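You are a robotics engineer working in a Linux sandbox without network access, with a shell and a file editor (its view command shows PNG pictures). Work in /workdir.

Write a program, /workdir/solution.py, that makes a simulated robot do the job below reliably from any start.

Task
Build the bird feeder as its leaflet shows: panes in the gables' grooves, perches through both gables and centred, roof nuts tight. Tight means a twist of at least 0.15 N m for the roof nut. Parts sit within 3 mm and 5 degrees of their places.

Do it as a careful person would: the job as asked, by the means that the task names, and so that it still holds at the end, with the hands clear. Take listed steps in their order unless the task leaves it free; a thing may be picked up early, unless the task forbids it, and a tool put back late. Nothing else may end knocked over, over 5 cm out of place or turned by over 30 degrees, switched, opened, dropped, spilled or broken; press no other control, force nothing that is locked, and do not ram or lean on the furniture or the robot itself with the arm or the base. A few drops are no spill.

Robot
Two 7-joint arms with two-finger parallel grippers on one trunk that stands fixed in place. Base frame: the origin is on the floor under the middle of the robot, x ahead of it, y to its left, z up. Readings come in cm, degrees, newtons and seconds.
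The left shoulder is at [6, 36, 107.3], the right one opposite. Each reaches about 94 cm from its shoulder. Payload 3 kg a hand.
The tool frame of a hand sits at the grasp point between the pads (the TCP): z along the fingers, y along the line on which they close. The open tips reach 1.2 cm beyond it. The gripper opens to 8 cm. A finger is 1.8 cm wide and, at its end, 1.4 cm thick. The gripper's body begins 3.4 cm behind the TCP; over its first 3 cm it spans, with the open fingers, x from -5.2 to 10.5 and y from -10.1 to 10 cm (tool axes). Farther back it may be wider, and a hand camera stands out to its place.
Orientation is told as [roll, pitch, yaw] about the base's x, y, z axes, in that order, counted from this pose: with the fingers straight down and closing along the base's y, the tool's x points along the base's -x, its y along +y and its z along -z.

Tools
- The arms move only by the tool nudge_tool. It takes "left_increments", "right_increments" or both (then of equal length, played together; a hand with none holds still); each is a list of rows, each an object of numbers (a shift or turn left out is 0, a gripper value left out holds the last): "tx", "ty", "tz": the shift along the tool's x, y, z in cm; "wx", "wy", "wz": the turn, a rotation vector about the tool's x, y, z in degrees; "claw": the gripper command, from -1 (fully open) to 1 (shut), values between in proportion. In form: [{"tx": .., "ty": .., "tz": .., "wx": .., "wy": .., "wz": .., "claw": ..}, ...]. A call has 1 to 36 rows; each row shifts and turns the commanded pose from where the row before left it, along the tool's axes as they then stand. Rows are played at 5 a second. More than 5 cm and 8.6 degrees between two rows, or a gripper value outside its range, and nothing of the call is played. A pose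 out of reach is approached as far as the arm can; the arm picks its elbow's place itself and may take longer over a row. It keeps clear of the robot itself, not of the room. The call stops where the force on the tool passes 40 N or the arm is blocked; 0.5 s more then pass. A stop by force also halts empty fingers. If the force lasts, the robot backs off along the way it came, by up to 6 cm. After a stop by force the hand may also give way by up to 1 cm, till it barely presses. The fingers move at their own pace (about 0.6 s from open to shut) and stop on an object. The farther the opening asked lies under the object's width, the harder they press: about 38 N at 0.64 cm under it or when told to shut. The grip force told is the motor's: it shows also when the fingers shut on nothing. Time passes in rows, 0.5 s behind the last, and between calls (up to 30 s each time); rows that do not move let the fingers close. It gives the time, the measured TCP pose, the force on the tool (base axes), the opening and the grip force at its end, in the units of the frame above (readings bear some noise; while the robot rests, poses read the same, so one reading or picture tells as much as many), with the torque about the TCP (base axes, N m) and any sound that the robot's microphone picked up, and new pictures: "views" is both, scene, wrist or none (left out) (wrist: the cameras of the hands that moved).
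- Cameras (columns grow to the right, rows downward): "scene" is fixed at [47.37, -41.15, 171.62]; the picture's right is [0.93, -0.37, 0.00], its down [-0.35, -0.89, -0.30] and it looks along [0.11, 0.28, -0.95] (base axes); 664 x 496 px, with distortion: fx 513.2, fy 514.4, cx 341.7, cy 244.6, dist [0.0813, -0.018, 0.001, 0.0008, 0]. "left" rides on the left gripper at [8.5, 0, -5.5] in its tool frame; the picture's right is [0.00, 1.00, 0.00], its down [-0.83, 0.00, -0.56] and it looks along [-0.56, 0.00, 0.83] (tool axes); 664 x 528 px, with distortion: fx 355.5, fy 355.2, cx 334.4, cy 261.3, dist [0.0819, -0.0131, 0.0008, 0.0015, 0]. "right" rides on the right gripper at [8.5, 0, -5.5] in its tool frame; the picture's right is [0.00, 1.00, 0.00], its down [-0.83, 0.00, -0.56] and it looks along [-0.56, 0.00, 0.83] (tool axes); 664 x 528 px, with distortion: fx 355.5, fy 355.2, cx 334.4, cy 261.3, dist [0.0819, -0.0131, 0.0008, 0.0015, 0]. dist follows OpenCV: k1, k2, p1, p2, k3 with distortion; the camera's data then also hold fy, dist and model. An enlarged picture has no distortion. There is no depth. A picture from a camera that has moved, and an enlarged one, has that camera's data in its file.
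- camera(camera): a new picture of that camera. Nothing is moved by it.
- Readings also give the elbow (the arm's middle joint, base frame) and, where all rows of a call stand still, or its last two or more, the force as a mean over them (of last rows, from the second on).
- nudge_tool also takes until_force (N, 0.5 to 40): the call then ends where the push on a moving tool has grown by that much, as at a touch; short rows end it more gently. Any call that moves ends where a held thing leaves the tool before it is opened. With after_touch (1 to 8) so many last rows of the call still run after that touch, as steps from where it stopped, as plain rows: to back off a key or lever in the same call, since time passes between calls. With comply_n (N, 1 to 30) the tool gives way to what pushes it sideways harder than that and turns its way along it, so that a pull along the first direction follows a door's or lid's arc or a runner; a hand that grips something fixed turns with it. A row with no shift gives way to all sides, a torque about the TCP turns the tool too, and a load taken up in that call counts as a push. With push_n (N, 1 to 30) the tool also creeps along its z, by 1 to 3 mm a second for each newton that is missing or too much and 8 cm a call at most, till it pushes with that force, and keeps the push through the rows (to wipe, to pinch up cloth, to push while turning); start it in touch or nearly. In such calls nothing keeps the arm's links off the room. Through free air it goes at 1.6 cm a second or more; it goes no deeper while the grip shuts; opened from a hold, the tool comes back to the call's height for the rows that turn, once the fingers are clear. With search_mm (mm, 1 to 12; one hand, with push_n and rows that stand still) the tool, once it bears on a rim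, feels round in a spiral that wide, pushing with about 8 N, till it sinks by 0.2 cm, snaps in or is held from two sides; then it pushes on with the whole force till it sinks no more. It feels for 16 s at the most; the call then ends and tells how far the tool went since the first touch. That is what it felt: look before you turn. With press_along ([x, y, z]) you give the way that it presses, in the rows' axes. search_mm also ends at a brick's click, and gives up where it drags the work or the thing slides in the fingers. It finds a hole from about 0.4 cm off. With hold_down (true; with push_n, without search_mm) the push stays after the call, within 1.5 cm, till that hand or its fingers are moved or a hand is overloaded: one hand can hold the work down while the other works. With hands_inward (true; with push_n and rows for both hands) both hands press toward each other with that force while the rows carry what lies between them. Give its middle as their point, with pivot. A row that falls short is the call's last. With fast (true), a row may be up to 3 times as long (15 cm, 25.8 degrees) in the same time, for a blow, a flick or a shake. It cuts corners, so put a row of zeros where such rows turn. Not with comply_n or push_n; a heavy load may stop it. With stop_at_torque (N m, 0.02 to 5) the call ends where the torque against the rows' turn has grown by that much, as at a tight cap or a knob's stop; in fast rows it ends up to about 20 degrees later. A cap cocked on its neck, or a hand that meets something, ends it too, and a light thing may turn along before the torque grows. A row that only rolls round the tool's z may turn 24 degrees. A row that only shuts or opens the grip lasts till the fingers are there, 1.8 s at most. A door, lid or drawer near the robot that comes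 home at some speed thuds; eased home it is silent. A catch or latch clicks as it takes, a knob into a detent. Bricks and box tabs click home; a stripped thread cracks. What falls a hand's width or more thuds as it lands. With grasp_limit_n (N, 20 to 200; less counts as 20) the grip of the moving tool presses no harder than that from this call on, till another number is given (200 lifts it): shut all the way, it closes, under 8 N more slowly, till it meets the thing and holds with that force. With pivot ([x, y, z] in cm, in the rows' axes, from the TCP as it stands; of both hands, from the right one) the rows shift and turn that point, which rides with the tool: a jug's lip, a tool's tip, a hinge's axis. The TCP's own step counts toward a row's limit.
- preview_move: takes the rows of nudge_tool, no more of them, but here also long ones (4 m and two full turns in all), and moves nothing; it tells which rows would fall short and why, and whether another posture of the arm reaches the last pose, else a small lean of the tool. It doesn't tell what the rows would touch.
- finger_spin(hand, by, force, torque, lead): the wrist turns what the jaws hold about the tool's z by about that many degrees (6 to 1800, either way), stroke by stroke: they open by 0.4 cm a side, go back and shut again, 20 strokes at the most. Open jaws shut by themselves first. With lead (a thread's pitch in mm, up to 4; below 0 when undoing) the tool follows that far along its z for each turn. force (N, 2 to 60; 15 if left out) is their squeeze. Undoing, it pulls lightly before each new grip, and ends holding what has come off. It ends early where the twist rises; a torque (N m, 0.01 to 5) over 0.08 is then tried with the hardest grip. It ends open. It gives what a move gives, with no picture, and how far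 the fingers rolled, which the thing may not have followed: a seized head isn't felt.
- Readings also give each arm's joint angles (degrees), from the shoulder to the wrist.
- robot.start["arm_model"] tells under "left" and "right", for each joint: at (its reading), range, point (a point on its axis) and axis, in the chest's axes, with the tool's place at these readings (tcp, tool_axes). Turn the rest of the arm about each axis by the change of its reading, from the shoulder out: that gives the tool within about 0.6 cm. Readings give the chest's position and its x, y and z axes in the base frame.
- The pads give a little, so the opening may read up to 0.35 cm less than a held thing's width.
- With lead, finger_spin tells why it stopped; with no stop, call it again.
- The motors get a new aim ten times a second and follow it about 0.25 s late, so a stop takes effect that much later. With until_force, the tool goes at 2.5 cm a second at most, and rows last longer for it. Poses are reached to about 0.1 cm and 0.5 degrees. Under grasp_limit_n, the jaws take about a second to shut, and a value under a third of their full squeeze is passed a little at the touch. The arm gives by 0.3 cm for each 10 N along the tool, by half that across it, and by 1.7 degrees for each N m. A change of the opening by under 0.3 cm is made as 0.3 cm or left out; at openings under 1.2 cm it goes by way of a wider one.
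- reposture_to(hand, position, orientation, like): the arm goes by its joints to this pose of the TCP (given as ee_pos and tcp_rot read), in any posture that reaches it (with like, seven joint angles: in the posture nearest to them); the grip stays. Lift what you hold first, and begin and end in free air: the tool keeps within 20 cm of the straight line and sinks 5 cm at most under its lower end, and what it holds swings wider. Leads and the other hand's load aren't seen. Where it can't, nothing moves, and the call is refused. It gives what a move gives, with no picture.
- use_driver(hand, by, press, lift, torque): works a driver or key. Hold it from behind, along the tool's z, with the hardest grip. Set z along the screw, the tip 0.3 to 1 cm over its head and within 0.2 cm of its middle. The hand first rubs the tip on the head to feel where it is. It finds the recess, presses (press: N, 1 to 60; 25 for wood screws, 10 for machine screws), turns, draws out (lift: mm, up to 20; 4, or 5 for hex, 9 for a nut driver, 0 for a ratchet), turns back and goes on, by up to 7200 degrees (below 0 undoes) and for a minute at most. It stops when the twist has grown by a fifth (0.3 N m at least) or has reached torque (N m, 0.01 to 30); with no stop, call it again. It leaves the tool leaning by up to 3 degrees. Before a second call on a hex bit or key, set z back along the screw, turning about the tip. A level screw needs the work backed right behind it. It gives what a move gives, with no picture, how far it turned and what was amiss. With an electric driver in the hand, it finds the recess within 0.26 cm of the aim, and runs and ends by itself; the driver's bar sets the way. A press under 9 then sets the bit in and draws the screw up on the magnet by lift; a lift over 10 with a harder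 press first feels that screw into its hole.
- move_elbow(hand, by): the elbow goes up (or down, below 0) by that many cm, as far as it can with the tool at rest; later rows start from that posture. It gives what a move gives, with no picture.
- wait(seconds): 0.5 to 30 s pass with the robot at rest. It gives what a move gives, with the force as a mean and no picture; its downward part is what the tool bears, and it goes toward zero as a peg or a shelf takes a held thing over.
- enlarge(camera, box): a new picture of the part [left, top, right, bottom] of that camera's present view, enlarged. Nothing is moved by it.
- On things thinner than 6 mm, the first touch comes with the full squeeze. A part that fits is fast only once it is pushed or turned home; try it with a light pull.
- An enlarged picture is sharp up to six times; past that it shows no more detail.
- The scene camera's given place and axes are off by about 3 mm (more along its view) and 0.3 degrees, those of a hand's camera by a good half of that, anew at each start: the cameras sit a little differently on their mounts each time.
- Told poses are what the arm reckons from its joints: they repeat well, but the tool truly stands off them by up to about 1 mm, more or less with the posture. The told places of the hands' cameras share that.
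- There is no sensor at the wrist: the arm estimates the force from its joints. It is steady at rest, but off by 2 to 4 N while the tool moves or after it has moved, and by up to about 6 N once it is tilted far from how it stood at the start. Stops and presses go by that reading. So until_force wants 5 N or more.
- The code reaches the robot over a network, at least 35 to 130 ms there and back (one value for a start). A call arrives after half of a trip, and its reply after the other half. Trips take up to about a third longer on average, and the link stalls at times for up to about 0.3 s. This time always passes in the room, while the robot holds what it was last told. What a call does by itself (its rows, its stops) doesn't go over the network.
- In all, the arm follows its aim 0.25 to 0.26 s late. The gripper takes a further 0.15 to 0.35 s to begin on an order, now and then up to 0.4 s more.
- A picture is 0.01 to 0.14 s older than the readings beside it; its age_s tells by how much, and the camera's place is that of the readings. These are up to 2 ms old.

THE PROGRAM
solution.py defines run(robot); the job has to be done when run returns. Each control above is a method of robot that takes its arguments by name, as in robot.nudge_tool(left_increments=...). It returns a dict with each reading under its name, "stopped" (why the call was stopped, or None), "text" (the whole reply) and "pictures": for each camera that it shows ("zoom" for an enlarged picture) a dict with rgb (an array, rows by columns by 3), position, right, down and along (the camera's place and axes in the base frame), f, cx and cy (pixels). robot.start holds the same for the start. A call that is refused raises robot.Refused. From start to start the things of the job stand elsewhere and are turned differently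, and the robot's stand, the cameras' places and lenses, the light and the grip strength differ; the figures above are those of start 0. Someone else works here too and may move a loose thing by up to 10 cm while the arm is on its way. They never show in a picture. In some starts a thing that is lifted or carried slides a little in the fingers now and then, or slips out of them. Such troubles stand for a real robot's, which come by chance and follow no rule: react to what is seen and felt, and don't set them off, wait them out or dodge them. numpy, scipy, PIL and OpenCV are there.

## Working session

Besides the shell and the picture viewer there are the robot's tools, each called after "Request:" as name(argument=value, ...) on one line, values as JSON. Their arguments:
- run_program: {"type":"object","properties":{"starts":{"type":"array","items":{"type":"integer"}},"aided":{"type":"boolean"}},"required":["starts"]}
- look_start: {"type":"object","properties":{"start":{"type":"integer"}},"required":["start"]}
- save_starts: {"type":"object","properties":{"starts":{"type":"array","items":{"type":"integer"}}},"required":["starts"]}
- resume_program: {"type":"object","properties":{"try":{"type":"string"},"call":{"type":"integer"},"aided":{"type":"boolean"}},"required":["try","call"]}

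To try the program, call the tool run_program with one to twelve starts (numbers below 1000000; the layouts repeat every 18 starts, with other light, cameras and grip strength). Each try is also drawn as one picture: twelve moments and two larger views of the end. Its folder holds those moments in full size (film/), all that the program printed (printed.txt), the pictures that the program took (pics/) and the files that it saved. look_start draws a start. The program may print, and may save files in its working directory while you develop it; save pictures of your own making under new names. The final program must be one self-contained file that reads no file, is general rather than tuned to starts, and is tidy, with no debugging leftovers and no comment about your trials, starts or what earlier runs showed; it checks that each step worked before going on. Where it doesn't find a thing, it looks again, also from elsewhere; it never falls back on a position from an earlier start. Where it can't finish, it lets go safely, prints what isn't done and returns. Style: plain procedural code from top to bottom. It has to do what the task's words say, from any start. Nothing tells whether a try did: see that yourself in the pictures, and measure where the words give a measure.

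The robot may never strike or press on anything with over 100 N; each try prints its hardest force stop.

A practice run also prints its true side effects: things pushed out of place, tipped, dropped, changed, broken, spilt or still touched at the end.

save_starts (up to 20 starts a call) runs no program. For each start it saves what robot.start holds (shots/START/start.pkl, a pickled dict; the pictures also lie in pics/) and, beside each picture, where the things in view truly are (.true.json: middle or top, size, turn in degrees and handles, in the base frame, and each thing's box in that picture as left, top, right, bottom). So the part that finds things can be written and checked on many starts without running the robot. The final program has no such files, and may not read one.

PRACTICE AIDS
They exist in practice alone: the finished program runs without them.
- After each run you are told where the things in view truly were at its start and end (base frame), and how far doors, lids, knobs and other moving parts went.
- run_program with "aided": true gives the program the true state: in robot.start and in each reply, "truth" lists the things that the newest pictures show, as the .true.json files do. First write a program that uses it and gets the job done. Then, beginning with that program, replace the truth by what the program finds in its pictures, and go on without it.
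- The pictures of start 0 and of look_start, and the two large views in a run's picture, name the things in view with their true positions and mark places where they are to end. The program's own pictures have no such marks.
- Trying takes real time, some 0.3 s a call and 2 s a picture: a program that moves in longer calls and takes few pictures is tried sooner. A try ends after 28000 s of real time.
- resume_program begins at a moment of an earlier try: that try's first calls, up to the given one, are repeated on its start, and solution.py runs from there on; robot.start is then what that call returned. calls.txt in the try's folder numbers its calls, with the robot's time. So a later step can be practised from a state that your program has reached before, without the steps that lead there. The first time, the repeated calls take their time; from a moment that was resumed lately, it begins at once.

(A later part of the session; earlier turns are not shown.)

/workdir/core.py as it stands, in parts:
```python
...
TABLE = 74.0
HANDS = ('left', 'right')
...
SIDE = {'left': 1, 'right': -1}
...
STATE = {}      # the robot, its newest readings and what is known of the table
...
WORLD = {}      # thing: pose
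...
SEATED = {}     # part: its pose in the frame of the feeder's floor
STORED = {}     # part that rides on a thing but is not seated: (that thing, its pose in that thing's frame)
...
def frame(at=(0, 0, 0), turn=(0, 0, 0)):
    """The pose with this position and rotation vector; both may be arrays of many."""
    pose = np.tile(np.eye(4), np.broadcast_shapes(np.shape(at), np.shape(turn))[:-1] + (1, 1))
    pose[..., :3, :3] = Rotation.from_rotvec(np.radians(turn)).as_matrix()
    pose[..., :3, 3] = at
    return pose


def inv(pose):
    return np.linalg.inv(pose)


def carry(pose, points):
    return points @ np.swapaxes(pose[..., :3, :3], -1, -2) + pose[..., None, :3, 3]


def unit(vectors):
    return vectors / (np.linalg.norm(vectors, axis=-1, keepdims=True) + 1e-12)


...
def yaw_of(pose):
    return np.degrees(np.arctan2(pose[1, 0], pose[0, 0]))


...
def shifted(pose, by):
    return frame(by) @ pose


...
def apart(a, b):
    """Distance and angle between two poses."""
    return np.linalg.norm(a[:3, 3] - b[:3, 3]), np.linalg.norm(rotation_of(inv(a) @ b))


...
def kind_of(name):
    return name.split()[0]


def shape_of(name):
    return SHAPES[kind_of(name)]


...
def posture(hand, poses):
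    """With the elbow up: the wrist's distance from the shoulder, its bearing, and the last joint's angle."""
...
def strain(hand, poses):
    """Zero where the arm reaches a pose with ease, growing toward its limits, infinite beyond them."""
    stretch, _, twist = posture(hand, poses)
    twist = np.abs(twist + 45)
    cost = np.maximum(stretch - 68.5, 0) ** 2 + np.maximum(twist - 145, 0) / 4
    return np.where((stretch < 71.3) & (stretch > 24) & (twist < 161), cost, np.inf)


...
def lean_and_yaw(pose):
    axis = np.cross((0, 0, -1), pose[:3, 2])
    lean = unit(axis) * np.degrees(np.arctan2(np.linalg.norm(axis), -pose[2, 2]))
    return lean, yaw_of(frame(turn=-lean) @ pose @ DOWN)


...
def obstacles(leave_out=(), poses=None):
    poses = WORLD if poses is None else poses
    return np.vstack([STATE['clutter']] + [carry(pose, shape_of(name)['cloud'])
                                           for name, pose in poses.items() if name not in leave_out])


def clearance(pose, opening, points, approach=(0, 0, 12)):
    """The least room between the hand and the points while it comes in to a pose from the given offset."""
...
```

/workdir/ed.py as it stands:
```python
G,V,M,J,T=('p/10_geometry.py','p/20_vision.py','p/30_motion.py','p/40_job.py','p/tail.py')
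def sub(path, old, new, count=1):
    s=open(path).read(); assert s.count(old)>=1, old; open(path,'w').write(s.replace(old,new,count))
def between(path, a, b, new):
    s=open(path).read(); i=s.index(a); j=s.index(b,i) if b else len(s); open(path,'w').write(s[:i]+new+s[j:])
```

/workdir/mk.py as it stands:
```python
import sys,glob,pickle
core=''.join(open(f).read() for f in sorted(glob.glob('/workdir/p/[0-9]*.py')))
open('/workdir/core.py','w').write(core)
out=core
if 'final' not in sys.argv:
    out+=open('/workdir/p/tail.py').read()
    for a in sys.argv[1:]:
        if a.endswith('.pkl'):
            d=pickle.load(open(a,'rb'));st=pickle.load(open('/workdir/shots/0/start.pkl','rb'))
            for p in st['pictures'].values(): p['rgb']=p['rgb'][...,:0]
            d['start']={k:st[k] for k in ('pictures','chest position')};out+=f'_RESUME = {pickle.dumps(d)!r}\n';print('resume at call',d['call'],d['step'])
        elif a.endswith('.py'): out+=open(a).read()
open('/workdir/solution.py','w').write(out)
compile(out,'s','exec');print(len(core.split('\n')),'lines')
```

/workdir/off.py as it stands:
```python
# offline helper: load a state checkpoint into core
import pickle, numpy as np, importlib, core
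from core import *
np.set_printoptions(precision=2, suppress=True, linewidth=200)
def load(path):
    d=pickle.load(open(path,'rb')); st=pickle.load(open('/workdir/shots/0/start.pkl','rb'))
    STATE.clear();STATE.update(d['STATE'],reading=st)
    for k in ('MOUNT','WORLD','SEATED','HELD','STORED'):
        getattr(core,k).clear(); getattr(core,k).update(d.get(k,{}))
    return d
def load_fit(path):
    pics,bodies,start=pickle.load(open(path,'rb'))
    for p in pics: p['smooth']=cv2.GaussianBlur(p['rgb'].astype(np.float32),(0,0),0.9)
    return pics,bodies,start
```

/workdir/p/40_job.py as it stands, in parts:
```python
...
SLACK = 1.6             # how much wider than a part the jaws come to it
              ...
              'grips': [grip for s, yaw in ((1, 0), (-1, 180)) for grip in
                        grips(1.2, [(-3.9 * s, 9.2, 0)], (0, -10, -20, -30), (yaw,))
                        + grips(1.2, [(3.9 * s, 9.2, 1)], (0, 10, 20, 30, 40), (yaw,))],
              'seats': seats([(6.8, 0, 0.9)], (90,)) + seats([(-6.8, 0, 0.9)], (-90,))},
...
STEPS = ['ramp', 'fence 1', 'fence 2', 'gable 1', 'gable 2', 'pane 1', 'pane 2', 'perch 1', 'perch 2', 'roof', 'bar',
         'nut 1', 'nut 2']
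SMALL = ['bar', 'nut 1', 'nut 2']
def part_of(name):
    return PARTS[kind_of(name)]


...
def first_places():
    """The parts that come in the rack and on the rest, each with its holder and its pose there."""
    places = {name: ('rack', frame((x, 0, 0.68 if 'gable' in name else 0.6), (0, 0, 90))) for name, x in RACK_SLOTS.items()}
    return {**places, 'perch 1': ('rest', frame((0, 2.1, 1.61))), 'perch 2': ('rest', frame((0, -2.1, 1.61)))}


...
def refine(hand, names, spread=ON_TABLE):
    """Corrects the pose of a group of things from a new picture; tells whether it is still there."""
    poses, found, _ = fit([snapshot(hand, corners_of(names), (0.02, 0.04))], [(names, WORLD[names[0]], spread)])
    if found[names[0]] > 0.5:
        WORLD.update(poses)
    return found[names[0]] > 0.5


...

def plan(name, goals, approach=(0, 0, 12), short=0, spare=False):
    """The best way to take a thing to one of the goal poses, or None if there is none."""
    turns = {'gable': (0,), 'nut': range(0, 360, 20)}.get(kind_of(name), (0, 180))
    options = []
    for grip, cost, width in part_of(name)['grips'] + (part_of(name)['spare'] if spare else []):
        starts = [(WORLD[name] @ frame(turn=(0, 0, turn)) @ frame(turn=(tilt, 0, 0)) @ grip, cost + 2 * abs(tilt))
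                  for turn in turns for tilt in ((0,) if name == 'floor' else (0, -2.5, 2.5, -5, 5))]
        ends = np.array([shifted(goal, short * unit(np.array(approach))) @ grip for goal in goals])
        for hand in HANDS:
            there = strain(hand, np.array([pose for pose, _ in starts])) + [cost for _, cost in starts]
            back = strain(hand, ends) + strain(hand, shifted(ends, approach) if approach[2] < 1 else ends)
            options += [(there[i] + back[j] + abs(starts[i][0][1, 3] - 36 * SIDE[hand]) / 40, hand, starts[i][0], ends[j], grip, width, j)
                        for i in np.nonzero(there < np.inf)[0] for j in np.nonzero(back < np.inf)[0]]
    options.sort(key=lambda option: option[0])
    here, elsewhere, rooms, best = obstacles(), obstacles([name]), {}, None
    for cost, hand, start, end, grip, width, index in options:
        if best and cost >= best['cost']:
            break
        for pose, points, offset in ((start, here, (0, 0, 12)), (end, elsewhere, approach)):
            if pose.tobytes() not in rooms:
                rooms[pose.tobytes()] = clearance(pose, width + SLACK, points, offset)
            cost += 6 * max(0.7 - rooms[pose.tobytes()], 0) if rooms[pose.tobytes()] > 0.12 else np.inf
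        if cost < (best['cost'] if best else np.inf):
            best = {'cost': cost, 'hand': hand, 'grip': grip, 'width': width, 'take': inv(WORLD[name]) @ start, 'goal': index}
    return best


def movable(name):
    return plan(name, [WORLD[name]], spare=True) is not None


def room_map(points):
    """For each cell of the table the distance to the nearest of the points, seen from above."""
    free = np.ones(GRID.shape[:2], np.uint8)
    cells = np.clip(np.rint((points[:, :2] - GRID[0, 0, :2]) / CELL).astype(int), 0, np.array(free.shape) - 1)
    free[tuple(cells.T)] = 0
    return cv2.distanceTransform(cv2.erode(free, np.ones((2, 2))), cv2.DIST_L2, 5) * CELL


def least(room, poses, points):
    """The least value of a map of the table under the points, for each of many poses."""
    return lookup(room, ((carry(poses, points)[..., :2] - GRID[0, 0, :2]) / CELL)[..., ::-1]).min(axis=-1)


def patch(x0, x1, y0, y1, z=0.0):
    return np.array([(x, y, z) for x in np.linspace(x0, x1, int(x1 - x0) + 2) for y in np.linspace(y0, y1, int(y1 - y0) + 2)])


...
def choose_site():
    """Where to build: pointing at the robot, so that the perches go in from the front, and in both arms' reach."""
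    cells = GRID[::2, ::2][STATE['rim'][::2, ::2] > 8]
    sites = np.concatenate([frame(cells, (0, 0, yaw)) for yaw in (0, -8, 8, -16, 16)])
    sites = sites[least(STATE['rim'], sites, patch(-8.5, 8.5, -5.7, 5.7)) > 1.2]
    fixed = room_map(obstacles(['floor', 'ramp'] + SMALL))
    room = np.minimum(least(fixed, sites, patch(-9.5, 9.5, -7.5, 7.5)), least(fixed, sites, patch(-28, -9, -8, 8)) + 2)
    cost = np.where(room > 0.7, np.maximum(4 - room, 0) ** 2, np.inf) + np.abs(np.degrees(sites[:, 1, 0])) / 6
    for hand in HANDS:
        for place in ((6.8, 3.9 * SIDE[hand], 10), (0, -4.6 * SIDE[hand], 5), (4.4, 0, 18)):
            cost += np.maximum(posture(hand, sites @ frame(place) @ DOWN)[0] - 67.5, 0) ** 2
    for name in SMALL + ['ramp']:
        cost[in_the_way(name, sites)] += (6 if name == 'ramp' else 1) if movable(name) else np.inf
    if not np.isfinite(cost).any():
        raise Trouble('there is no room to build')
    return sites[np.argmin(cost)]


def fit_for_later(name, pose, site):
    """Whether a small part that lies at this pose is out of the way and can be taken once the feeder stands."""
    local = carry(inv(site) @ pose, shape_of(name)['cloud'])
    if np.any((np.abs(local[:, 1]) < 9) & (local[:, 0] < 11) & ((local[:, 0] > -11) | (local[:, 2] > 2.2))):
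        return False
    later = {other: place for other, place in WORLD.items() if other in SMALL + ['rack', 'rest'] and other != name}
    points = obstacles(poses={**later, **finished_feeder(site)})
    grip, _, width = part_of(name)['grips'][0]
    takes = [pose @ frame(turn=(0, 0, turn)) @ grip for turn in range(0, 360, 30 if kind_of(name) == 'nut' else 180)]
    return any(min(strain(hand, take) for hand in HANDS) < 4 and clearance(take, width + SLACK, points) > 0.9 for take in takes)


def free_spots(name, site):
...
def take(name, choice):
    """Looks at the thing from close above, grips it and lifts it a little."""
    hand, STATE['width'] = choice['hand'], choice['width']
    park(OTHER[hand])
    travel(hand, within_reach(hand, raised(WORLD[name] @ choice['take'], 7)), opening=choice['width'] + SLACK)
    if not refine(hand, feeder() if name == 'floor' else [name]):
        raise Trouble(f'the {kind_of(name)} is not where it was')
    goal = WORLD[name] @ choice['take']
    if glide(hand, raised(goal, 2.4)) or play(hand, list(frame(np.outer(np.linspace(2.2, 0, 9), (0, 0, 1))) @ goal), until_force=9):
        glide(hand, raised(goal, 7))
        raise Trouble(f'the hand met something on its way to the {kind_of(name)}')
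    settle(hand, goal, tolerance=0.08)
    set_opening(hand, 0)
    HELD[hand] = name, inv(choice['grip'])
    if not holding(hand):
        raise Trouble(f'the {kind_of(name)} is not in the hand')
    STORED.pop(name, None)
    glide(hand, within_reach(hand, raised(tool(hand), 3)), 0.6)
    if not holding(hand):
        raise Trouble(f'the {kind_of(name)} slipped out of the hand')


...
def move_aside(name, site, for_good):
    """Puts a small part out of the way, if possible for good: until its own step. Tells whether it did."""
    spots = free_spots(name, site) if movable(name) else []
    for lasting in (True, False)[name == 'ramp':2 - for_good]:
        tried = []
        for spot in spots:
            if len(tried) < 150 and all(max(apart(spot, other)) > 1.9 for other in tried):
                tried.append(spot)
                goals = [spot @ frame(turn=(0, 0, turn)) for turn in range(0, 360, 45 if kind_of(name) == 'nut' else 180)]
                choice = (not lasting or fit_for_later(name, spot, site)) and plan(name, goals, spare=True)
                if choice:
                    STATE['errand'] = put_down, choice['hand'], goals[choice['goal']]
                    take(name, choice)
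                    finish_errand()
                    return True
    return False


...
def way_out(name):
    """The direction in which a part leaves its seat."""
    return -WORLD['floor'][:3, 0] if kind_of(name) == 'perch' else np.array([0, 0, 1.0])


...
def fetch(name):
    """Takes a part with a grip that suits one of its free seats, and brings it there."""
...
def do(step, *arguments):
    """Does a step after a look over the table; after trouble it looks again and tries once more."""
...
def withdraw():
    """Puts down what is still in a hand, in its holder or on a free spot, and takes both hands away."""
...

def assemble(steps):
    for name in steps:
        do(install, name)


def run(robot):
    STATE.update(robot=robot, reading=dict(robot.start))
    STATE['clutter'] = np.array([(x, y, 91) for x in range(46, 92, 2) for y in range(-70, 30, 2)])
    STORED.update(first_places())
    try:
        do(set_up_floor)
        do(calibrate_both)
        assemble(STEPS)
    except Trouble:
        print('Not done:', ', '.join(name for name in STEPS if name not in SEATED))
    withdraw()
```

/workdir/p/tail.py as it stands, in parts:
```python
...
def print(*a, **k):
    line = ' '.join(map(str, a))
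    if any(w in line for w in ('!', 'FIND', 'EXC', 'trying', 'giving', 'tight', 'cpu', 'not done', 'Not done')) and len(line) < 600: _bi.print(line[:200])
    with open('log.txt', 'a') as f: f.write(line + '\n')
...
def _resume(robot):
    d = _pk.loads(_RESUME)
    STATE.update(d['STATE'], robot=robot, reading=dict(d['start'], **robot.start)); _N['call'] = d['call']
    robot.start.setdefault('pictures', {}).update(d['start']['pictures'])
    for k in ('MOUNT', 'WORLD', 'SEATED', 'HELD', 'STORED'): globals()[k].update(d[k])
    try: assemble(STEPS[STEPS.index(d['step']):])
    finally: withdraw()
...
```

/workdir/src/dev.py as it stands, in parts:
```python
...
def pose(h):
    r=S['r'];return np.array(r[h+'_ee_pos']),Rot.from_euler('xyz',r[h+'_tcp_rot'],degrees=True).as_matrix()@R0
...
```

```bash
cd /workdir && cat > t1.py <<'E'
from off import *
import sys
load(sys.argv[1])
name=sys.argv[2];part=part_of(name)
def who(p,ap,w,leave=()):
    r={n:round(float(clearance(p,w+SLACK,carry(WORLD[n],shape_of(n)['cloud']),ap)),2) for n in WORLD if n not in leave}
    r['clutter']=round(float(clearance(p,w+SLACK,STATE['clutter'],ap)),2)
    return {k:v for k,v in r.items() if v<0.7}
P=lambda p:' '.join('%.1f/%.0f'%(posture(h,p)[0],posture(h,p)[2]) for h in HANDS)
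print('floor',WORLD['floor'][:3,3],yaw_of(WORLD['floor']))
for grip,c,w in part['grips']+part.get('spare',[]):
  print('grip',grip[:3,3],*map(np.round,lean_and_yaw(grip)),end=' ')
  for turn in ((0,) if 'gable' in name else range(0,360,60) if 'nut' in name else (0,180)):
    p=WORLD[name]@frame(turn=(0,0,turn))@grip
    print('\n  take',turn,P(p),who(p,(0,0,12),w),end='')
  if len(sys.argv)<4:
   for v in part['seats']:
    for s in v:
     if any(apart(s,o)[0]<2 and kind_of(t)==kind_of(name) for t,o in SEATED.items()): continue
     e=shifted(WORLD['floor']@s,part['short']*way_out(name))@grip
     print(' | end',P(e),who(e,way_out(name)*max(12,part['entry']),w,[name]),end='')
  print()
E
python t1.py runs/023_start52/state_gable2.pkl 'gable 2' | tr -d '\n' | sed 's/grip/\n/g'; echo; python t1.py runs/023_start53/state_nut1.pkl 'nut 1' x | head -24
```

```text
floor [ 68.02 -12.07  73.98] -0.062328227260455386
 [-3.9  0.   9.2] [ 0. -0.  0.] 0.0   take 0 80.3/107 78.2/-58 {} | end 62.0/-51 53.1/117 {'floor': 0.51}
 [-3.9  0.   9.2] [  0. -10.   0.] 0.0   take 0 81.5/111 76.4/-63 {} | end 59.9/-62 55.0/128 {'floor': 0.51}
 [-3.9  0.   9.2] [  0. -20.   0.] 0.0   take 0 82.7/114 74.9/-68 {} | end 58.6/-77 57.1/135 {'floor': 0.57}
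 [-3.9  0.   9.2] [  0. -30.   0.] 0.0   take 0 84.1/117 73.7/-75 {} | end 58.0/-96 59.3/-221 {}
 [3.9 0.  9.2] [ 0. -0.  0.] 0.0   take 0 78.4/102 82.5/-54 {} | end 67.1/-47 50.0/110 {}
 [3.9 0.  9.2] [ 0. 10.  0.] 0.0   take 0 77.8/97 84.7/-51 {} | end 69.7/-42 49.2/93 {}
 [3.9 0.  9.2] [ 0. 20.  0.] 0.0   take 0 77.3/92 87.1/-49 {} | end 72.4/-42 49.1/76 {}
 [3.9 0.  9.2] [ 0. 30.  0.] 0.0   take 0 77.1/87 89.6/-48 {} | end 75.3/-41 49.5/60 {}
 [3.9 0.  9.2] [ 0. 40.  0.] 0.0   take 0 77.1/82 92.0/-47 {} | end 78.1/-40 49.9/49 {}
 [3.9 0.  9.2] [0. 0. 0.] 180.0   take 0 78.4/-78 82.5/126 {} | end 67.1/133 50.0/-70 {'floor': 0.51}
 [3.9 0.  9.2] [ 0. 10.  0.] 180.0   take 0 77.8/-83 84.7/129 {} | end 69.7/-222 49.2/-87 {'floor': 0.51}
 [3.9 0.  9.2] [ 0. 20.  0.] 180.0   take 0 77.3/-88 87.1/131 {} | end 72.4/-222 49.1/-104 {'floor': 0.57}
 [3.9 0.  9.2] [ 0. 30.  0.] 180.0   take 0 77.1/-93 89.6/132 {} | end 75.3/-221 49.5/-120 {}
 [-3.9  0.   9.2] [0. 0. 0.] 180.0   take 0 80.3/-73 78.2/122 {} | end 62.0/129 53.1/-63 {}
 [-3.9  0.   9.2] [ -0. -10.  -0.] 180.0   take 0 81.5/-69 76.4/117 {} | end 59.9/118 55.0/-52 {}
 [-3.9  0.   9.2] [ -0. -20.  -0.] 180.0   take 0 82.7/-66 74.9/112 {} | end 58.6/103 57.1/-45 {}
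 [-3.9  0.   9.2] [ -0. -30.  -0.] 180.0   take 0 84.1/-63 73.7/105 {} | end 58.0/84 59.3/-41 {}
 [-3.9  0.   9.2] [ -0. -40.  -0.] 180.0   take 0 85.6/-61 72.8/97 {} | end 57.9/67 61.6/-38 {}
floor [62.83 -9.77 73.98] 0.5070045735804704
grip [0.  0.  1.9] [ 0. -0.  0.] 0.0 
  take 0 92.6/-216 73.7/-99 {'clutter': -0.94}
  take 60 92.6/-156 73.7/-159 {'clutter': -0.65}
  take 120 92.6/-96 73.7/-219 {'clutter': -0.5}
  take 180 92.6/-36 73.7/81 {'clutter': -0.94}
  take 240 92.6/24 73.7/21 {}
  take 300 92.6/84 73.7/-39 {'clutter': -0.5}
grip [0.  0.  1.9] [  0. -15.   0.] 0.0 
  take 0 97.2/-212 74.8/-107 {'clutter': -1.49}
  take 60 97.7/-158 78.9/-162 {'clutter': -0.57}
  take 120 93.4/-103 78.0/-215 {'clutter': -1.4}
  take 180 88.8/-42 73.2/90 {'clutter': -0.72}
  take 240 88.4/29 69.5/27 {}
  take 300 92.4/92 70.2/-50 {'clutter': -0.09}
grip [0.  0.  1.9] [ 0. 15.  0.] 0.0 
  take 0 88.8/-222 73.2/-90 {'clutter': -0.72}
  take 60 88.4/-151 69.5/-153 {'clutter': 0.27}
  take 120 92.4/-88 70.2/130 {'clutter': -0.09}
  take 180 97.2/-32 74.8/73 {'clutter': -1.49}
  take 240 97.7/22 78.9/18 {'clutter': 0.43}
  take 300 93.4/77 78.0/-35 {'clutter': -1.4}
grip [0.  0.  1.9] [  0. -30.   0.] 0.0 
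  take 0 102.1/-211 76.4/-114 {'clutter': -2.31}
```

```bash
cd /workdir && cat > t9.py <<'E'
from off import *
import time
load('runs/023_start40/state_site.pkl')
print({n:(movable(n),WORLD[n][:2,3]) for n in SMALL+['ramp']})
for st in ('fence1','roof','nut1'):
    load(f'runs/023_start53/state_{st}.pkl')
    core.take=lambda n,c:print('take',n,c['cost'],STATE['errand'][2][:3,3]);core.finish_errand=lambda:0
    for n in ('nut 1','nut 2'):
        t=time.time();print(st,n,WORLD[n][:2,3],movable(n),fit_for_later(n,WORLD[n],WORLD['floor']),end=' ')
        print(move_aside(n,WORLD['floor'],True),round(time.time()-t,1))
    print(STATE['clutter'][-1],STATE['clutter'][-20*47])
E
python t9.py; python t1.py runs/023_start40/state_site.pkl 'nut 2' x | head -8;  grep -n 'take\|put' runs/023_start53/log.txt | cut -c1-130 | head -12
```

```text
{'bar': (True, array([ 56.93, -13.44])), 'nut 1': (True, array([61.53, -7.79])), 'nut 2': (False, array([ 61.44, -15.05])), 'ramp': (True, array([ 67.6 , -34.19]))}
fence1 nut 1 [ 86.92 -24.13] False False False 0.1
fence1 nut 2 [54.31  5.67] False False False 4.6
[104.33  34.5  102.5 ] [95.55 30.   83.  ]
roof nut 1 [ 86.92 -24.18] False False False 0.1
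roof nut 2 [ 63.04 -24.  ] True True take nut 2 0.2999100521393977 [ 63. -24.  74.]
True 1.3
[104.33  34.5  102.5 ] [95.55 30.   83.  ]
nut1 nut 1 [ 86.94 -24.19] False False False 0.1
nut1 nut 2 [ 63.04 -24.05] False True False 10.0
[104.33  34.5  102.5 ] [95.55 30.   83.  ]
floor [ 77.26 -13.14  74.  ] 40.22055625223561
grip [0.  0.  1.9] [ 0. -0.  0.] 0.0 
  take 0 67.4/97 51.5/-34 {'bar': -0.06}
  take 60 67.4/-203 51.5/-94 {'bar': 0.2}
  take 120 67.4/-143 51.5/-154 {}
  take 180 67.4/-83 51.5/-214 {'bar': -0.06}
  take 240 67.4/-23 51.5/86 {'bar': 0.2}
  take 300 67.4/37 51.5/26 {}
19:[8s c5] take bar right cost 11.8 grip [0.  0.  2.5] lean/yaw [14.  4.  0.] 105.0 stretch/q7 [ 61.4 -99.4]
23:[64s c17]   put [63. 18. 74.] [0. 0. 0.]
24:[64s c17] take floor right cost 0.4 grip [ 4.4  0.  14.3] lean/yaw [0. 0. 0.] 89.0 stretch/q7 [ 63.7 -75.9]
28:[86s c28]   put [ 63. -10.  74.] [0. 0. 0.]
35:[160s c56] take ramp right cost 2.2 grip [-1.45  0.    1.4 ] lean/yaw [-0. -0. -0.] -91.0 stretch/q7 [54.  91.5]
44:[236s c82] take fence 1 left cost 4.9 grip [0.  0.  3.8] lean/yaw [ 0. -0.  0.] -88.0 stretch/q7 [ 52.1 -59.1]
53:[302s c108] take nut 2 right cost 1.0 grip [0.  0.  1.9] lean/yaw [-0. -0. -0.] 162.0 stretch/q7 [  55.9 -120.8]
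57:[347s c121]   put [ 63. -24.  74.] [0. 0. 0.]
58:[347s c121] take fence 2 left cost 5.5 grip [0.  0.  3.8] lean/yaw [-0. -0. -0.] -88.0 stretch/q7 [ 55.7 -61. ]
67:[408s c148] take gable 1 left cost 1.7 grip [3.9 0.  9.2] lean/yaw [0. 0. 0.] -88.0 stretch/q7 [ 66.8 -69. ]
76:[464s c173] take gable 2 left cost 9.7 grip [3.9 0.  9.2] lean/yaw [-20.  -1.  -0.] 92.0 stretch/q7 [70.5 95.3]
85:[529s c198] take pane 1 left cost 0.7 grip [0.  0.  6.4] lean/yaw [-0.  0.  0.] -88.0 stretch/q7 [ 59.5 -63. ]
```

```bash
cd /workdir && python - <<'E'
from ed import *
between(J,"def plan(","def room_map(",'''def turns_of(name):
    """The turns about the vertical that leave a thing as it is."""
    return frame(turn=np.outer({'gable': [0], 'nut': range(0, 360, 20)}.get(kind_of(name), [0, 180]), (0, 0, 1)))


def plan(name, goals, approach=(0, 0, 12), short=0, spare=False):
    """The best way to take a thing to one of the goal poses, or None if there is none.

    At the edge of reach the jaws may come tilted by a few degrees; the thing then tilts as they shut.
    """
    tilts = (0,) if kind_of(name) in ('floor', 'nut') else (0, -2.5, 2.5, -5, 5) + (-7.5, 7.5) * (name not in STORED)
    options = []
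    for grip, cost, width in part_of(name)['grips'] + (part_of(name)['spare'] if spare else []):
        starts = [(WORLD[name] @ turn @ frame(turn=(tilt, 0, 0)) @ grip, cost + 2 * abs(tilt),
                   width + SLACK + 2 * abs(np.radians(tilt)) * grip[2, 3]) for turn in turns_of(name) for tilt in tilts]
        ends = shifted(np.array(goals), short * unit(np.array(approach))) @ grip
        for hand in HANDS:
            there = strain(hand, np.array([start[0] for start in starts])) + [start[1] for start in starts]
            back = strain(hand, ends) + strain(hand, shifted(ends, approach) if approach[2] < 1 else ends)
            options += [{'cost': there[i] + back[j] + abs(starts[i][0][1, 3] - 36 * SIDE[hand]) / 40, 'hand': hand, 'goal': j,
                         'grip': grip, 'width': width, 'opening': starts[i][2], 'start': starts[i][0], 'end': ends[j]}
                        for i in np.nonzero(there < np.inf)[0] for j in np.nonzero(back < np.inf)[0]]
    here, elsewhere, rooms, best = obstacles(), obstacles([name]), {}, {'cost': np.inf}
    for option in sorted(options, key=lambda option: option['cost']):
        for pose, *rest in ((option['end'], option['width'] + SLACK, elsewhere, approach), (option['start'], option['opening'], here)):
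            if option['cost'] < best['cost']:
                if pose.tobytes() not in rooms:
                    rooms[pose.tobytes()] = clearance(pose, *rest)
                option['cost'] += 6 * max(0.7 - rooms[pose.tobytes()], 0) if rooms[pose.tobytes()] > 0.12 else np.inf
        best = min(best, option, key=lambda option: option['cost'])
    return dict(best, take=inv(WORLD[name]) @ best['start']) if best['cost'] < np.inf else None


def movable(name):
    return plan(name, WORLD[name] @ turns_of(name), spare=True) is not None


''')
sub(J,"opening=choice['width'] + SLACK)","opening=choice['opening'])")
sub(J,"(0, 10, 20, 30, 40), (yaw,))]","(0, 10, 20, 30, 40, 50), (yaw,))]")
sub(J,"(0, -10, -20, -30), (yaw,))","(0, -10, -20, -30, -40, -50), (yaw,))")
sub(J,"""    takes = [pose @ frame(turn=(0, 0, turn)) @ grip for turn in range(0, 360, 30 if kind_of(name) == 'nut' else 180)]
    return any(min(strain(hand, take) for hand in HANDS) < 4 and clearance(take, width + SLACK, points) > 0.9 for take in takes)
""","""    return any(min(strain(hand, take) for hand in HANDS) < 4 and clearance(take, width + SLACK, points) > 0.9
               for take in pose @ turns_of(name) @ grip)
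""")
sub(J,"goals = [spot @ frame(turn=(0, 0, turn)) for turn in range(0, 360, 45 if kind_of(name) == 'nut' else 180)]","goals = spot @ turns_of(name)")
sub(J,"""    cost = np.where(room > 0.7""","""    tall = room_map(points[points[:, 2] > TABLE + 7.7])
    room = np.minimum(room, least(tall, sites, patch(-3.5, 3.5, -15, 15)) + 0.5)
    cost = np.where(room > 0.7""")
sub(J,"""    fixed = room_map(obstacles(['floor', 'ramp'] + SMALL))
""","""    points = obstacles(['floor', 'ramp'] + SMALL)
    fixed = room_map(points)
""")
sub(J,"""    if found[names[0]] > 0.5:
        WORLD.update(poses)
    return found[names[0]] > 0.5
""","""    if max(found.values()) > 0.5:
        WORLD.update(poses)
    return max(found.values()) > 0.5
""")
between(J,"def assemble(",None,'''def assemble(steps):
    for index, name in enumerate(steps):
        try:
            do(install, name)
        except Trouble:
            return steps[index:]
    return []


def run(robot):
    STATE.update(robot=robot, reading=dict(robot.start))
    STATE['clutter'] = np.array([(x, y, 91) for x in range(46, 92, 2) for y in range(-70, 30, 2)])
    STORED.update(first_places())
    try:
        do(set_up_floor)
        do(calibrate_both)
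        left_over = assemble(STEPS)
    except Trouble:
        left_over = STEPS
    withdraw()
    print('Not done: ' + ', '.join(left_over) if left_over else 'The feeder is built.')
''')
sub(T,"try: assemble(STEPS[STEPS.index(d['step']):])","try: print('Not done', assemble(STEPS[STEPS.index(d['step']):]))")
E
python mk.py; cat > t9.py <<'E'
from off import *
import time
core.take=lambda n,c:print('take',n,c['hand'],round(c['cost'],1),c['opening'],lean_and_yaw(c['start']),STATE['errand'][2][:3,3],end=' ');core.finish_errand=lambda:0
for r in (40,52,53,47):
    load(f'runs/023_start{r}/state_site.pkl');t=time.time()
    s=choose_site();print(r,s[:2,3],yaw_of(s),{n:movable(n) for n in SMALL+['ramp']},time.time()-t)
load('runs/023_start52/state_gable2.pkl');fetch('gable 2');print();fetch('roof');print()
for st in ('fence1','nut1'):
    load(f'runs/023_start53/state_{st}.pkl')
    for n in ('nut 1','nut 2'):
        t=time.time();print(st,n,WORLD[n][:2,3],movable(n),fit_for_later(n,WORLD[n],WORLD['floor']),end=' ')
        print(move_aside(n,WORLD['floor'],True),round(time.time()-t,1))
E
python t9.py
```

```text
1415 lines
40 [ 63. -10.] 0.0 {'bar': True, 'nut 1': True, 'nut 2': True, 'ramp': True} 1.7056951522827148
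52 [ 68. -12.] 0.0 {'bar': True, 'nut 1': True, 'nut 2': True, 'ramp': True} 1.4507911205291748
53 [ 63. -10.] 0.0 {'bar': True, 'nut 1': True, 'nut 2': True, 'ramp': True} 1.7021076679229736
47 [ 63. -17.] 0.0 {'bar': True, 'nut 1': True, 'nut 2': True, 'ramp': True} 1.5967531204223633
take gable 2 right 27.6 4.405702911834783 (array([ 38.88, -10.37,   0.  ]), np.float64(-97.1868930245099)) [-6.8  0.   0.9] 
take roof right 15.1 4.325024503556995 (array([ 0., -5.,  0.]), np.float64(90.00707810375)) [0.  0.  9.6] 
fence1 nut 1 [ 86.92 -24.13] True False take nut 1 right 4.7 3.8000000000000003 (array([  2.03, -14.87,   0.  ]), np.float64(7.786950210475604)) [ 63. -24.  74.] True 1.9
fence1 nut 2 [54.31  5.67] True False take nut 2 right 1.0 3.8000000000000003 (array([-0., -0., -0.]), np.float64(161.5714797762442)) [ 63. -24.  74.] True 2.4
nut1 nut 1 [ 86.94 -24.19] True False take nut 1 right 4.7 3.8000000000000003 (array([  2.03, -14.87,   0.  ]), np.float64(7.770631803990368)) [ 69. -24.  74.] True 1.5
nut1 nut 2 [ 63.04 -24.05] True True take nut 2 right 0.3 3.8000000000000003 (array([ 0., -0.,  0.]), np.float64(80.01799406743389)) [ 63. -24.  74.] True 2.7
```

Request:
run_program(starts=[70,58,71,65])

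```text
start 70: the program ran to its end; ended at 460 s after 172 calls; force stops 0; side effects: none; picture: runs/024_start70/film.png
truly, at the start (base frame, cm): feeder floor middle [84.1, -20.6, 82.3], turned -113.0 degrees; gable middle [80.9, 2.2, 80.6], turned -9.0 degrees; seed fence middle [62.4, 5.1, 76.2], turned -99.0 degrees; window pane middle [71.0, 3.7, 78.1], turned -99.0 degrees; perch middle [62.1, -47.2, 75.6], turned -85.0 degrees; gable middle [86.8, 1.3, 80.6], turned -9.0 degrees; seed fence middle [66.6, 4.4, 76.2], turned -99.0 degrees; window pane middle [75.5, 3.0, 78.1], turned -99.0 degrees; perch middle [66.3, -46.8, 75.6], turned -85.0 degrees; seed ramp middle [73.5, -44.1, 75.0], turned -68.0 degrees; roof middle [86.9, -42.1, 76.6], turned -90.0 degrees; hanger bar middle [63.0, -22.9, 76.0], turned -112.0 degrees; roof nut middle [72.5, -21.8, 74.9], turned -14.0 degrees; roof nut middle [71.8, -30.0, 74.9], turned -81.0 degrees; dowel rest middle [64.2, -47.0, 74.8], turned -85.0 degrees; board rack middle [74.6, 3.2, 75.5], turned -99.0 degrees
truly, at the end (base frame, cm): feeder floor middle [68.0, -11.9, 82.3], turned 0.0 degrees; gable middle [80.9, 2.2, 80.6], turned -9.0 degrees; seed fence middle [63.0, -1.7, 74.8], turned -18.0 degrees; window pane middle [71.0, 3.7, 78.1], turned -99.0 degrees; perch middle [62.1, -47.2, 75.6], turned -85.0 degrees; gable middle [86.8, 1.3, 80.6], turned -9.0 degrees; seed fence middle [66.6, 4.7, 76.2], turned -99.0 degrees; window pane middle [75.5, 3.0, 78.1], turned -99.0 degrees; perch middle [66.3, -46.8, 75.6], turned -85.0 degrees; seed ramp middle [68.0, -11.8, 77.0], turned 0.0 degrees; roof middle [86.9, -42.1, 76.6], turned -90.0 degrees; hanger bar middle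 [64.0, -27.9, 76.0], turned -90.0 degrees; roof nut middle [77.0, -26.0, 74.9], turned -59.0 degrees; roof nut middle [71.8, -30.0, 74.9], turned -81.0 degrees; dowel rest middle [64.2, -47.0, 74.8], turned -85.0 degrees; apricot jam jar middle [68.5, -63.0, 77.3], turned -86.0 degrees
[182s c65]   ! stopped in row 6 (right hand): the held thing left the tool; t  ([72.98, -42.66, 77.48], 0.0, 'ramp')
the ramp slipped out of the hand; trying again
[190s c70] FIND ramp None -> (array([ 73.49, -44.2 ]), -67)
[218s c81]   ! stopped in row 7 (right hand): the held thing left the tool; t ['heard: thud'] ([72.91, -42.73, 90.79], 0.0, 'ramp')
[218s c81]   ! off goal right [ 66.58 -11.93  93.17] [-0.  0.  0.] -0.0 by [31.53 67.19] joints [-139.  -51.  121.   95.   48.   63.   35.] pred [57. 22. 22.]
the right hand was stopped on its way; trying again
[227s c86] FIND ramp None -> (array([ 73.93, -44.36]), 121)
[364s c137]   ! stopped in row 22 (left hand): the held thing left the tool; t ['heard: thud'] ([67.3, -5.73, 93.14], 0.0, 'fence 1')
[364s c137]   ! off goal left [68.01 -7.29 81.  ] [-0.  0.  0.] -0.0 by [12.26 12.25] joints [30. 43.  6. 75. -5. 62. 24.] pred [ 67. -35.  35.]
the left hand was stopped on its way; trying again
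[372s c142] FIND fence 1 None -> None
[388s c145] FIND fence 1 None -> (array([63.07, -4.36]), -18)
the fence cannot be taken to its place from where it was; trying again
the fence cannot be taken to its place from where it was; trying again
[409s c154] FIND fence 1 [62.96 -5.51] -> (array([62.61,  6.45]), 81)
the fence is not where it was; trying again
Not done: fence 1, fence 2, gable 1, gable 2, pane 1, pane 2, perch 1, perch 2, roof, bar, nut 1, nut 2
cpu 96 end [460s c172]

start 58: the program ran to its end; ended at 1175 s after 458 calls; force stops 0; side effects: none; picture: runs/024_start58/film.png
truly, at the start (base frame, cm): feeder floor middle [77.3, -13.2, 82.3], turned -140.0 degrees; gable middle [78.5, 7.2, 80.6], turned -4.0 degrees; seed fence middle [59.8, 8.4, 76.2], turned -94.0 degrees; window pane middle [68.5, 7.9, 78.1], turned -94.0 degrees; perch middle [57.6, -33.7, 75.6], turned -91.0 degrees; gable middle [84.5, 6.9, 80.6], turned -4.0 degrees; seed fence middle [64.0, 8.1, 76.2], turned -94.0 degrees; window pane middle [73.1, 7.6, 78.1], turned -94.0 degrees; perch middle [61.8, -33.9, 75.6], turned -91.0 degrees; seed ramp middle [67.7, -34.2, 75.0], turned -90.0 degrees; roof middle [80.9, -37.7, 76.6], turned -89.0 degrees; hanger bar middle [56.9, -13.4, 76.0], turned -88.0 degrees; roof nut middle [61.6, -7.7, 74.9], turned 1.0 degrees; roof nut middle [61.5, -14.9, 74.9], turned -47.0 degrees; dowel rest middle [59.7, -33.8, 74.8], turned -91.0 degrees; board rack middle [72.2, 7.6, 75.5], turned -94.0 degrees
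truly, at the end (base frame, cm): feeder floor middle [62.9, -9.8, 82.3], turned 0.0 degrees; gable middle [69.7, -9.8, 80.8], turned 0.0 degrees; seed fence middle [63.0, -5.2, 76.4], turned 0.0 degrees; window pane middle [63.0, -7.2, 81.9], turned 0.0 degrees; perch middle [62.8, -16.2, 77.7], turned -180.0 degrees; gable middle [56.1, -9.8, 80.8], turned 180.0 degrees; seed fence middle [62.9, -14.5, 76.4], turned 0.0 degrees; window pane middle [62.9, -12.5, 81.9], turned 0.0 degrees; perch middle [62.9, -3.4, 77.7], turned 179.0 degrees; seed ramp middle [62.9, -9.9, 77.0], turned 180.0 degrees; roof middle [63.0, -9.8, 86.2], turned 0.0 degrees; hanger bar middle [66.1, -51.5, 74.6], turned -141.0 degrees; roof nut middle [83.0, -22.8, 74.9], turned -140.0 degrees; roof nut middle [66.8, -23.9, 74.9], turned -169.0 degrees; apricot jam jar middle [63.5, -58.0, 77.3], turned -86.0 degrees; strawberry jam jar middle [63.5, -66.7, 77.3], turned -96.0 degrees
[76s c26]   ! stopped in row 7 (right hand): the held thing left the tool; t  ([64.5, -19.81, 78.8], 0.0, 'nut 1')
[76s c26]   ! off goal right [ 67.  -24.   77.9] [ 0. -0.  0.] 0.0 by [ 4.96 28.7 ] joints [ 23.  36.  -8. 113.   9.  32.  38.] pred [54. 11. 11.]
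the right hand was stopped on its way; trying again
[88s c32] FIND nut 1 None -> (array([ 63.06, -17.93]), 82)
[1000s c392]   ! stopped in row 6 (right hand): the held thing left the tool; t  ([63.96, -48.07, 88.47], 0.0, 'bar')
[1000s c392]   ! off goal right [63.03 -9.91 93.15] [0. 0. 0.] -0.0 by [38.46 45.13] joints [ 15.  25. -27. 118.  17.  41. -68.] pred [54. 25. 25.]
the right hand was stopped on its way; trying again
[1007s c397] FIND bar None -> None
[1018s c400] FIND bar None -> None
[1030s c405] FIND bar None -> (array([ 65.2 , -50.54]), 39)
the bar is not where it was; trying again
[1051s c413] FIND bar [ 65.2  -50.54] -> None
[1064s c416] FIND bar [ 65.2  -50.54] -> None
the bar is not where it was; trying again
[1095s c429] FIND bar [ 65.25 -50.49] -> None
[1106s c432] FIND bar [ 65.25 -50.49] -> None
the bar is not where it was; trying again
[1137s c445] FIND bar [ 65.29 -50.52] -> None
[1148s c448] FIND bar [ 65.29 -50.52] -> None
Not done: bar, nut 1, nut 2
cpu 206 end [1175s c458]

start 71: the program ran to its end; ended at 1500 s after 654 calls; force stops 0; side effects: none; picture: runs/024_start71/film.png
truly, at the start (base frame, cm): feeder floor middle [72.4, -19.8, 82.3], turned -1.0 degrees; gable middle [77.6, 7.9, 80.6], turned 2.0 degrees; seed fence middle [58.9, 7.1, 76.2], turned -88.0 degrees; window pane middle [67.6, 7.5, 78.1], turned -88.0 degrees; perch middle [56.8, -39.5, 75.6], turned -83.0 degrees; gable middle [83.6, 8.1, 80.6], turned 2.0 degrees; seed fence middle [63.1, 7.3, 76.2], turned -88.0 degrees; window pane middle [72.2, 7.6, 78.1], turned -88.0 degrees; perch middle [61.0, -39.0, 75.6], turned -83.0 degrees; seed ramp middle [67.7, -36.6, 75.0], turned -91.0 degrees; roof middle [81.1, -38.0, 76.6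], turned -90.0 degrees; hanger bar middle [68.9, -5.3, 76.0], turned 15.0 degrees; roof nut middle [86.9, -24.0, 74.9], turned -179.0 degrees; roof nut middle [54.3, 5.7, 74.9], turned 1.0 degrees; dowel rest middle [58.9, -39.2, 74.8], turned -83.0 degrees; board rack middle [71.3, 7.6, 75.5], turned -88.0 degrees
truly, at the end (base frame, cm): feeder floor middle [66.5, -5.6, 82.3], turned -76.0 degrees; gable middle [68.2, -12.2, 80.8], turned -76.0 degrees; seed fence middle [71.0, -4.4, 76.4], turned -76.0 degrees; window pane middle [69.1, -4.9, 81.9], turned -76.0 degrees; perch middle [60.3, -7.2, 77.7], turned -75.0 degrees; gable middle [64.9, 1.0, 80.8], turned 104.0 degrees; seed fence middle [62.0, -6.7, 76.4], turned -76.0 degrees; window pane middle [64.1, -6.3, 81.9], turned -76.0 degrees; perch middle [72.8, -4.2, 77.7], turned -76.0 degrees; seed ramp middle [66.6, -5.6, 77.0], turned -75.0 degrees; roof middle [66.5, -5.6, 86.1], turned 104.0 degrees; hanger bar middle [66.5, -5.6, 90.8], turned 104.0 degrees; roof nut middle [67.6, -9.8, 90.5], turned 39.0 degrees; roof nut middle [70.5, -24.6, 74.9], turned 32.0 degrees; apricot jam jar middle [63.5, -58.0, 77.3], turned -86.0 degrees; strawberry jam jar middle [63.5, -66.7, 77.3], turned -96.0 degrees
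[1276s c559]   tight ----------------.-.-.-.-.-.-T-TST-T-
the nut is not seen in its seat; trying again
[1297s c567] FIND floor [63.17 -9.31] -> (array([ 70.79, -12.88]), 136)
[1297s c567] FIND nut 2 [ 70.88 -24.17] -> (array([ 70.93, -24.13]), -115)
[1377s c608]   tight .-T-TST-TS
the nut is not seen in its seat; trying again
[1396s c616] FIND floor [ 70.52 -13.13] -> (array([66.57, -5.5 ]), 104)
the nut is not on its rod; trying again
the nut is not on its rod; trying again
Not done: nut 1, nut 2
cpu 214 end [1500s c654]

start 65: the program ran to its end; ended at 1520 s after 661 calls; force stops 0; side effects: none; picture: runs/024_start65/film.png
truly, at the start (base frame, cm): feeder floor middle [79.1, -21.3, 82.3], turned -112.0 degrees; gable middle [75.8, -1.1, 80.6], turned 2.0 degrees; seed fence middle [57.1, -1.6, 76.2], turned -88.0 degrees; window pane middle [65.8, -1.4, 78.1], turned -88.0 degrees; perch middle [59.7, -43.9, 75.6], turned -96.0 degrees; gable middle [81.8, -1.0, 80.6], turned 2.0 degrees; seed fence middle [61.3, -1.5, 76.2], turned -88.0 degrees; window pane middle [70.4, -1.3, 78.1], turned -88.0 degrees; perch middle [63.8, -44.4, 75.6], turned -96.0 degrees; seed ramp middle [69.0, -43.0, 75.0], turned -90.0 degrees; roof middle [80.5, -46.0, 76.6], turned -95.0 degrees; hanger bar middle [60.7, -15.5, 76.0], turned -177.0 degrees; roof nut middle [59.7, -20.0, 74.9], turned 121.0 degrees; roof nut middle [58.9, -26.0, 74.9], turned -17.0 degrees; dowel rest middle [61.7, -44.1, 74.8], turned -96.0 degrees; board rack middle [69.4, -1.3, 75.5], turned -88.0 degrees
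truly, at the end (base frame, cm): feeder floor middle [66.9, -12.3, 82.3], turned -85.0 degrees; gable middle [67.4, -19.0, 80.8], turned -86.0 degrees; seed fence middle [62.3, -12.6, 76.4], turned 95.0 degrees; window pane middle [69.5, -12.1, 81.9], turned 94.0 degrees; perch middle [60.5, -12.9, 77.7], turned -85.0 degrees; gable middle [66.4, -5.5, 80.8], turned 95.0 degrees; seed fence middle [71.5, -11.9, 76.4], turned 95.0 degrees; window pane middle [64.3, -12.5, 81.9], turned 94.0 degrees; perch middle [73.3, -11.8, 77.7], turned -86.0 degrees; roof middle [66.8, -12.2, 86.1], turned 95.0 degrees; hanger bar middle [66.8, -12.2, 90.8], turned 94.0 degrees; roof nut middle [67.2, -16.6, 90.5], turned 90.0 degrees; roof nut middle [80.0, -17.1, 74.9], turned 111.0 degrees; apricot jam jar middle [63.5, -63.0, 77.3], turned -86.0 degrees; dowel rest middle [61.7, -44.1, 74.8], turned -96.0 degrees; strawberry jam jar middle [63.5, -71.7, 77.3], turned -96.0 degrees
arm; short by 0.8 cm and 2.0 degrees)'] ([54.37, 4.55, 113.87], 8.0, '-')
[939s c366]   ! off goal left [ 60.84   9.38 103.78] [-26.  -2.  -0.] -85.0 by [12.92 29.36] joints [127. -19. -88. 108. -15.  68. -19.] pred [ 51. -21. -84.]
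[953s c375]   ! None [' arm can: row 1 (row 1: the arm would meet the other arm; short by 1.8 cm and 2.0 degrees)'] ([54.36, 4.47, 113.94], 8.0, '-')
[953s c375]   ! off goal left [ 53.64  -0.43 118.01] [-1. -0. -0.] -60.0 by [6.41 6.2 ] joints [128. -19. -88. 108. -15.  68. -19.] pred [ 60. -37. -23.]
[954s c377]   ! None [' arm can: row 1 (row 1: the arm would meet the other arm; short by 0.5 cm and 1.0 degrees)'] ([54.66, 4.7, 113.49], 8.0, '-')
[954s c377]   ! off goal left [ 60.82   9.38 103.82] [-26.  -2.  -0.] -85.0 by [12.39 28.27] joints [127. -19. -88. 109. -16.  67. -20.] pred [ 51. -21. -84.]
the roof does not go in; trying again
[967s c384]   ! None [' arm can: row 3 (row 3: the arm would meet the other arm; short by 1.0 cm and 0.0 degrees)'] ([63.06, -16.82, 96.45], 1.77, 'roof')
[967s c384]   ! off goal right [ 44. -56. 106.] [ 0. -0.  0.] 30.0 by [44.6 29.5] joints [-97. -95.  75. 108.  90. 106. -25.] pred [ 39. -28. -58.]
[969s c385]   ! None [' arm can: row 3 (row 3: the arm would meet the other arm; short by 0.6 cm and 7.0 degrees)'] ([54.99, 4.93, 113.62], 8.0, '-')
[969s c385]   ! off goal left [ 60.   8. 114.] [ 0. 12.  0.] 0.0 by [ 5.89 61.43] joints [130. -19. -91. 108. -14.  69. -17.] pred [ 63. -26.  25.]
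[970s c387]   ! None [' arm can: row 1 (row 1: the arm would meet the other arm; short by 0.8 cm and 0.0 degrees)'] ([63.06, -16.8, 96.44], 1.77, 'roof')
[970s c387]   ! off goal right [ 60. -36. 114.] [ 0. 12.  0.] 0.0 by [26.2  12.01] joints [-97. -95.  75. 108.  90. 106. -25.] pred [58.  0.  0.]
[979s c392]   ! None ['rm can: row 11 (row 11: the arm would meet the other arm; short by 3.3 cm and 2.0 degrees)'] ([52.19, 4.84, 116.11], 8.0, '-')
[979s c392]   ! off goal left [ 53.7   -0.67 117.82] [-1. -0. -0.] -60.0 by [5.96 4.5 ] joints [107.  -5. -71. 107.  -4.  74. -18.] pred [ 60. -37. -23.]
[1358s c601]   tight ----------------.-.-.-.-.-T-T-T-T-
the nut is not seen in its seat; trying again
[1379s c609] FIND rack [69.51 -1.29] -> (array([70.66,  2.95]), 171)
[1379s c609] FIND floor [ 62.88 -17.4 ] -> (array([ 66.77, -12.27]), 95)
the nut is not on its rod; trying again
the nut is not on its rod; trying again
the nut is not on its rod; trying again
Not done: nut 1, nut 2
cpu 209 end [1520s c661]
```

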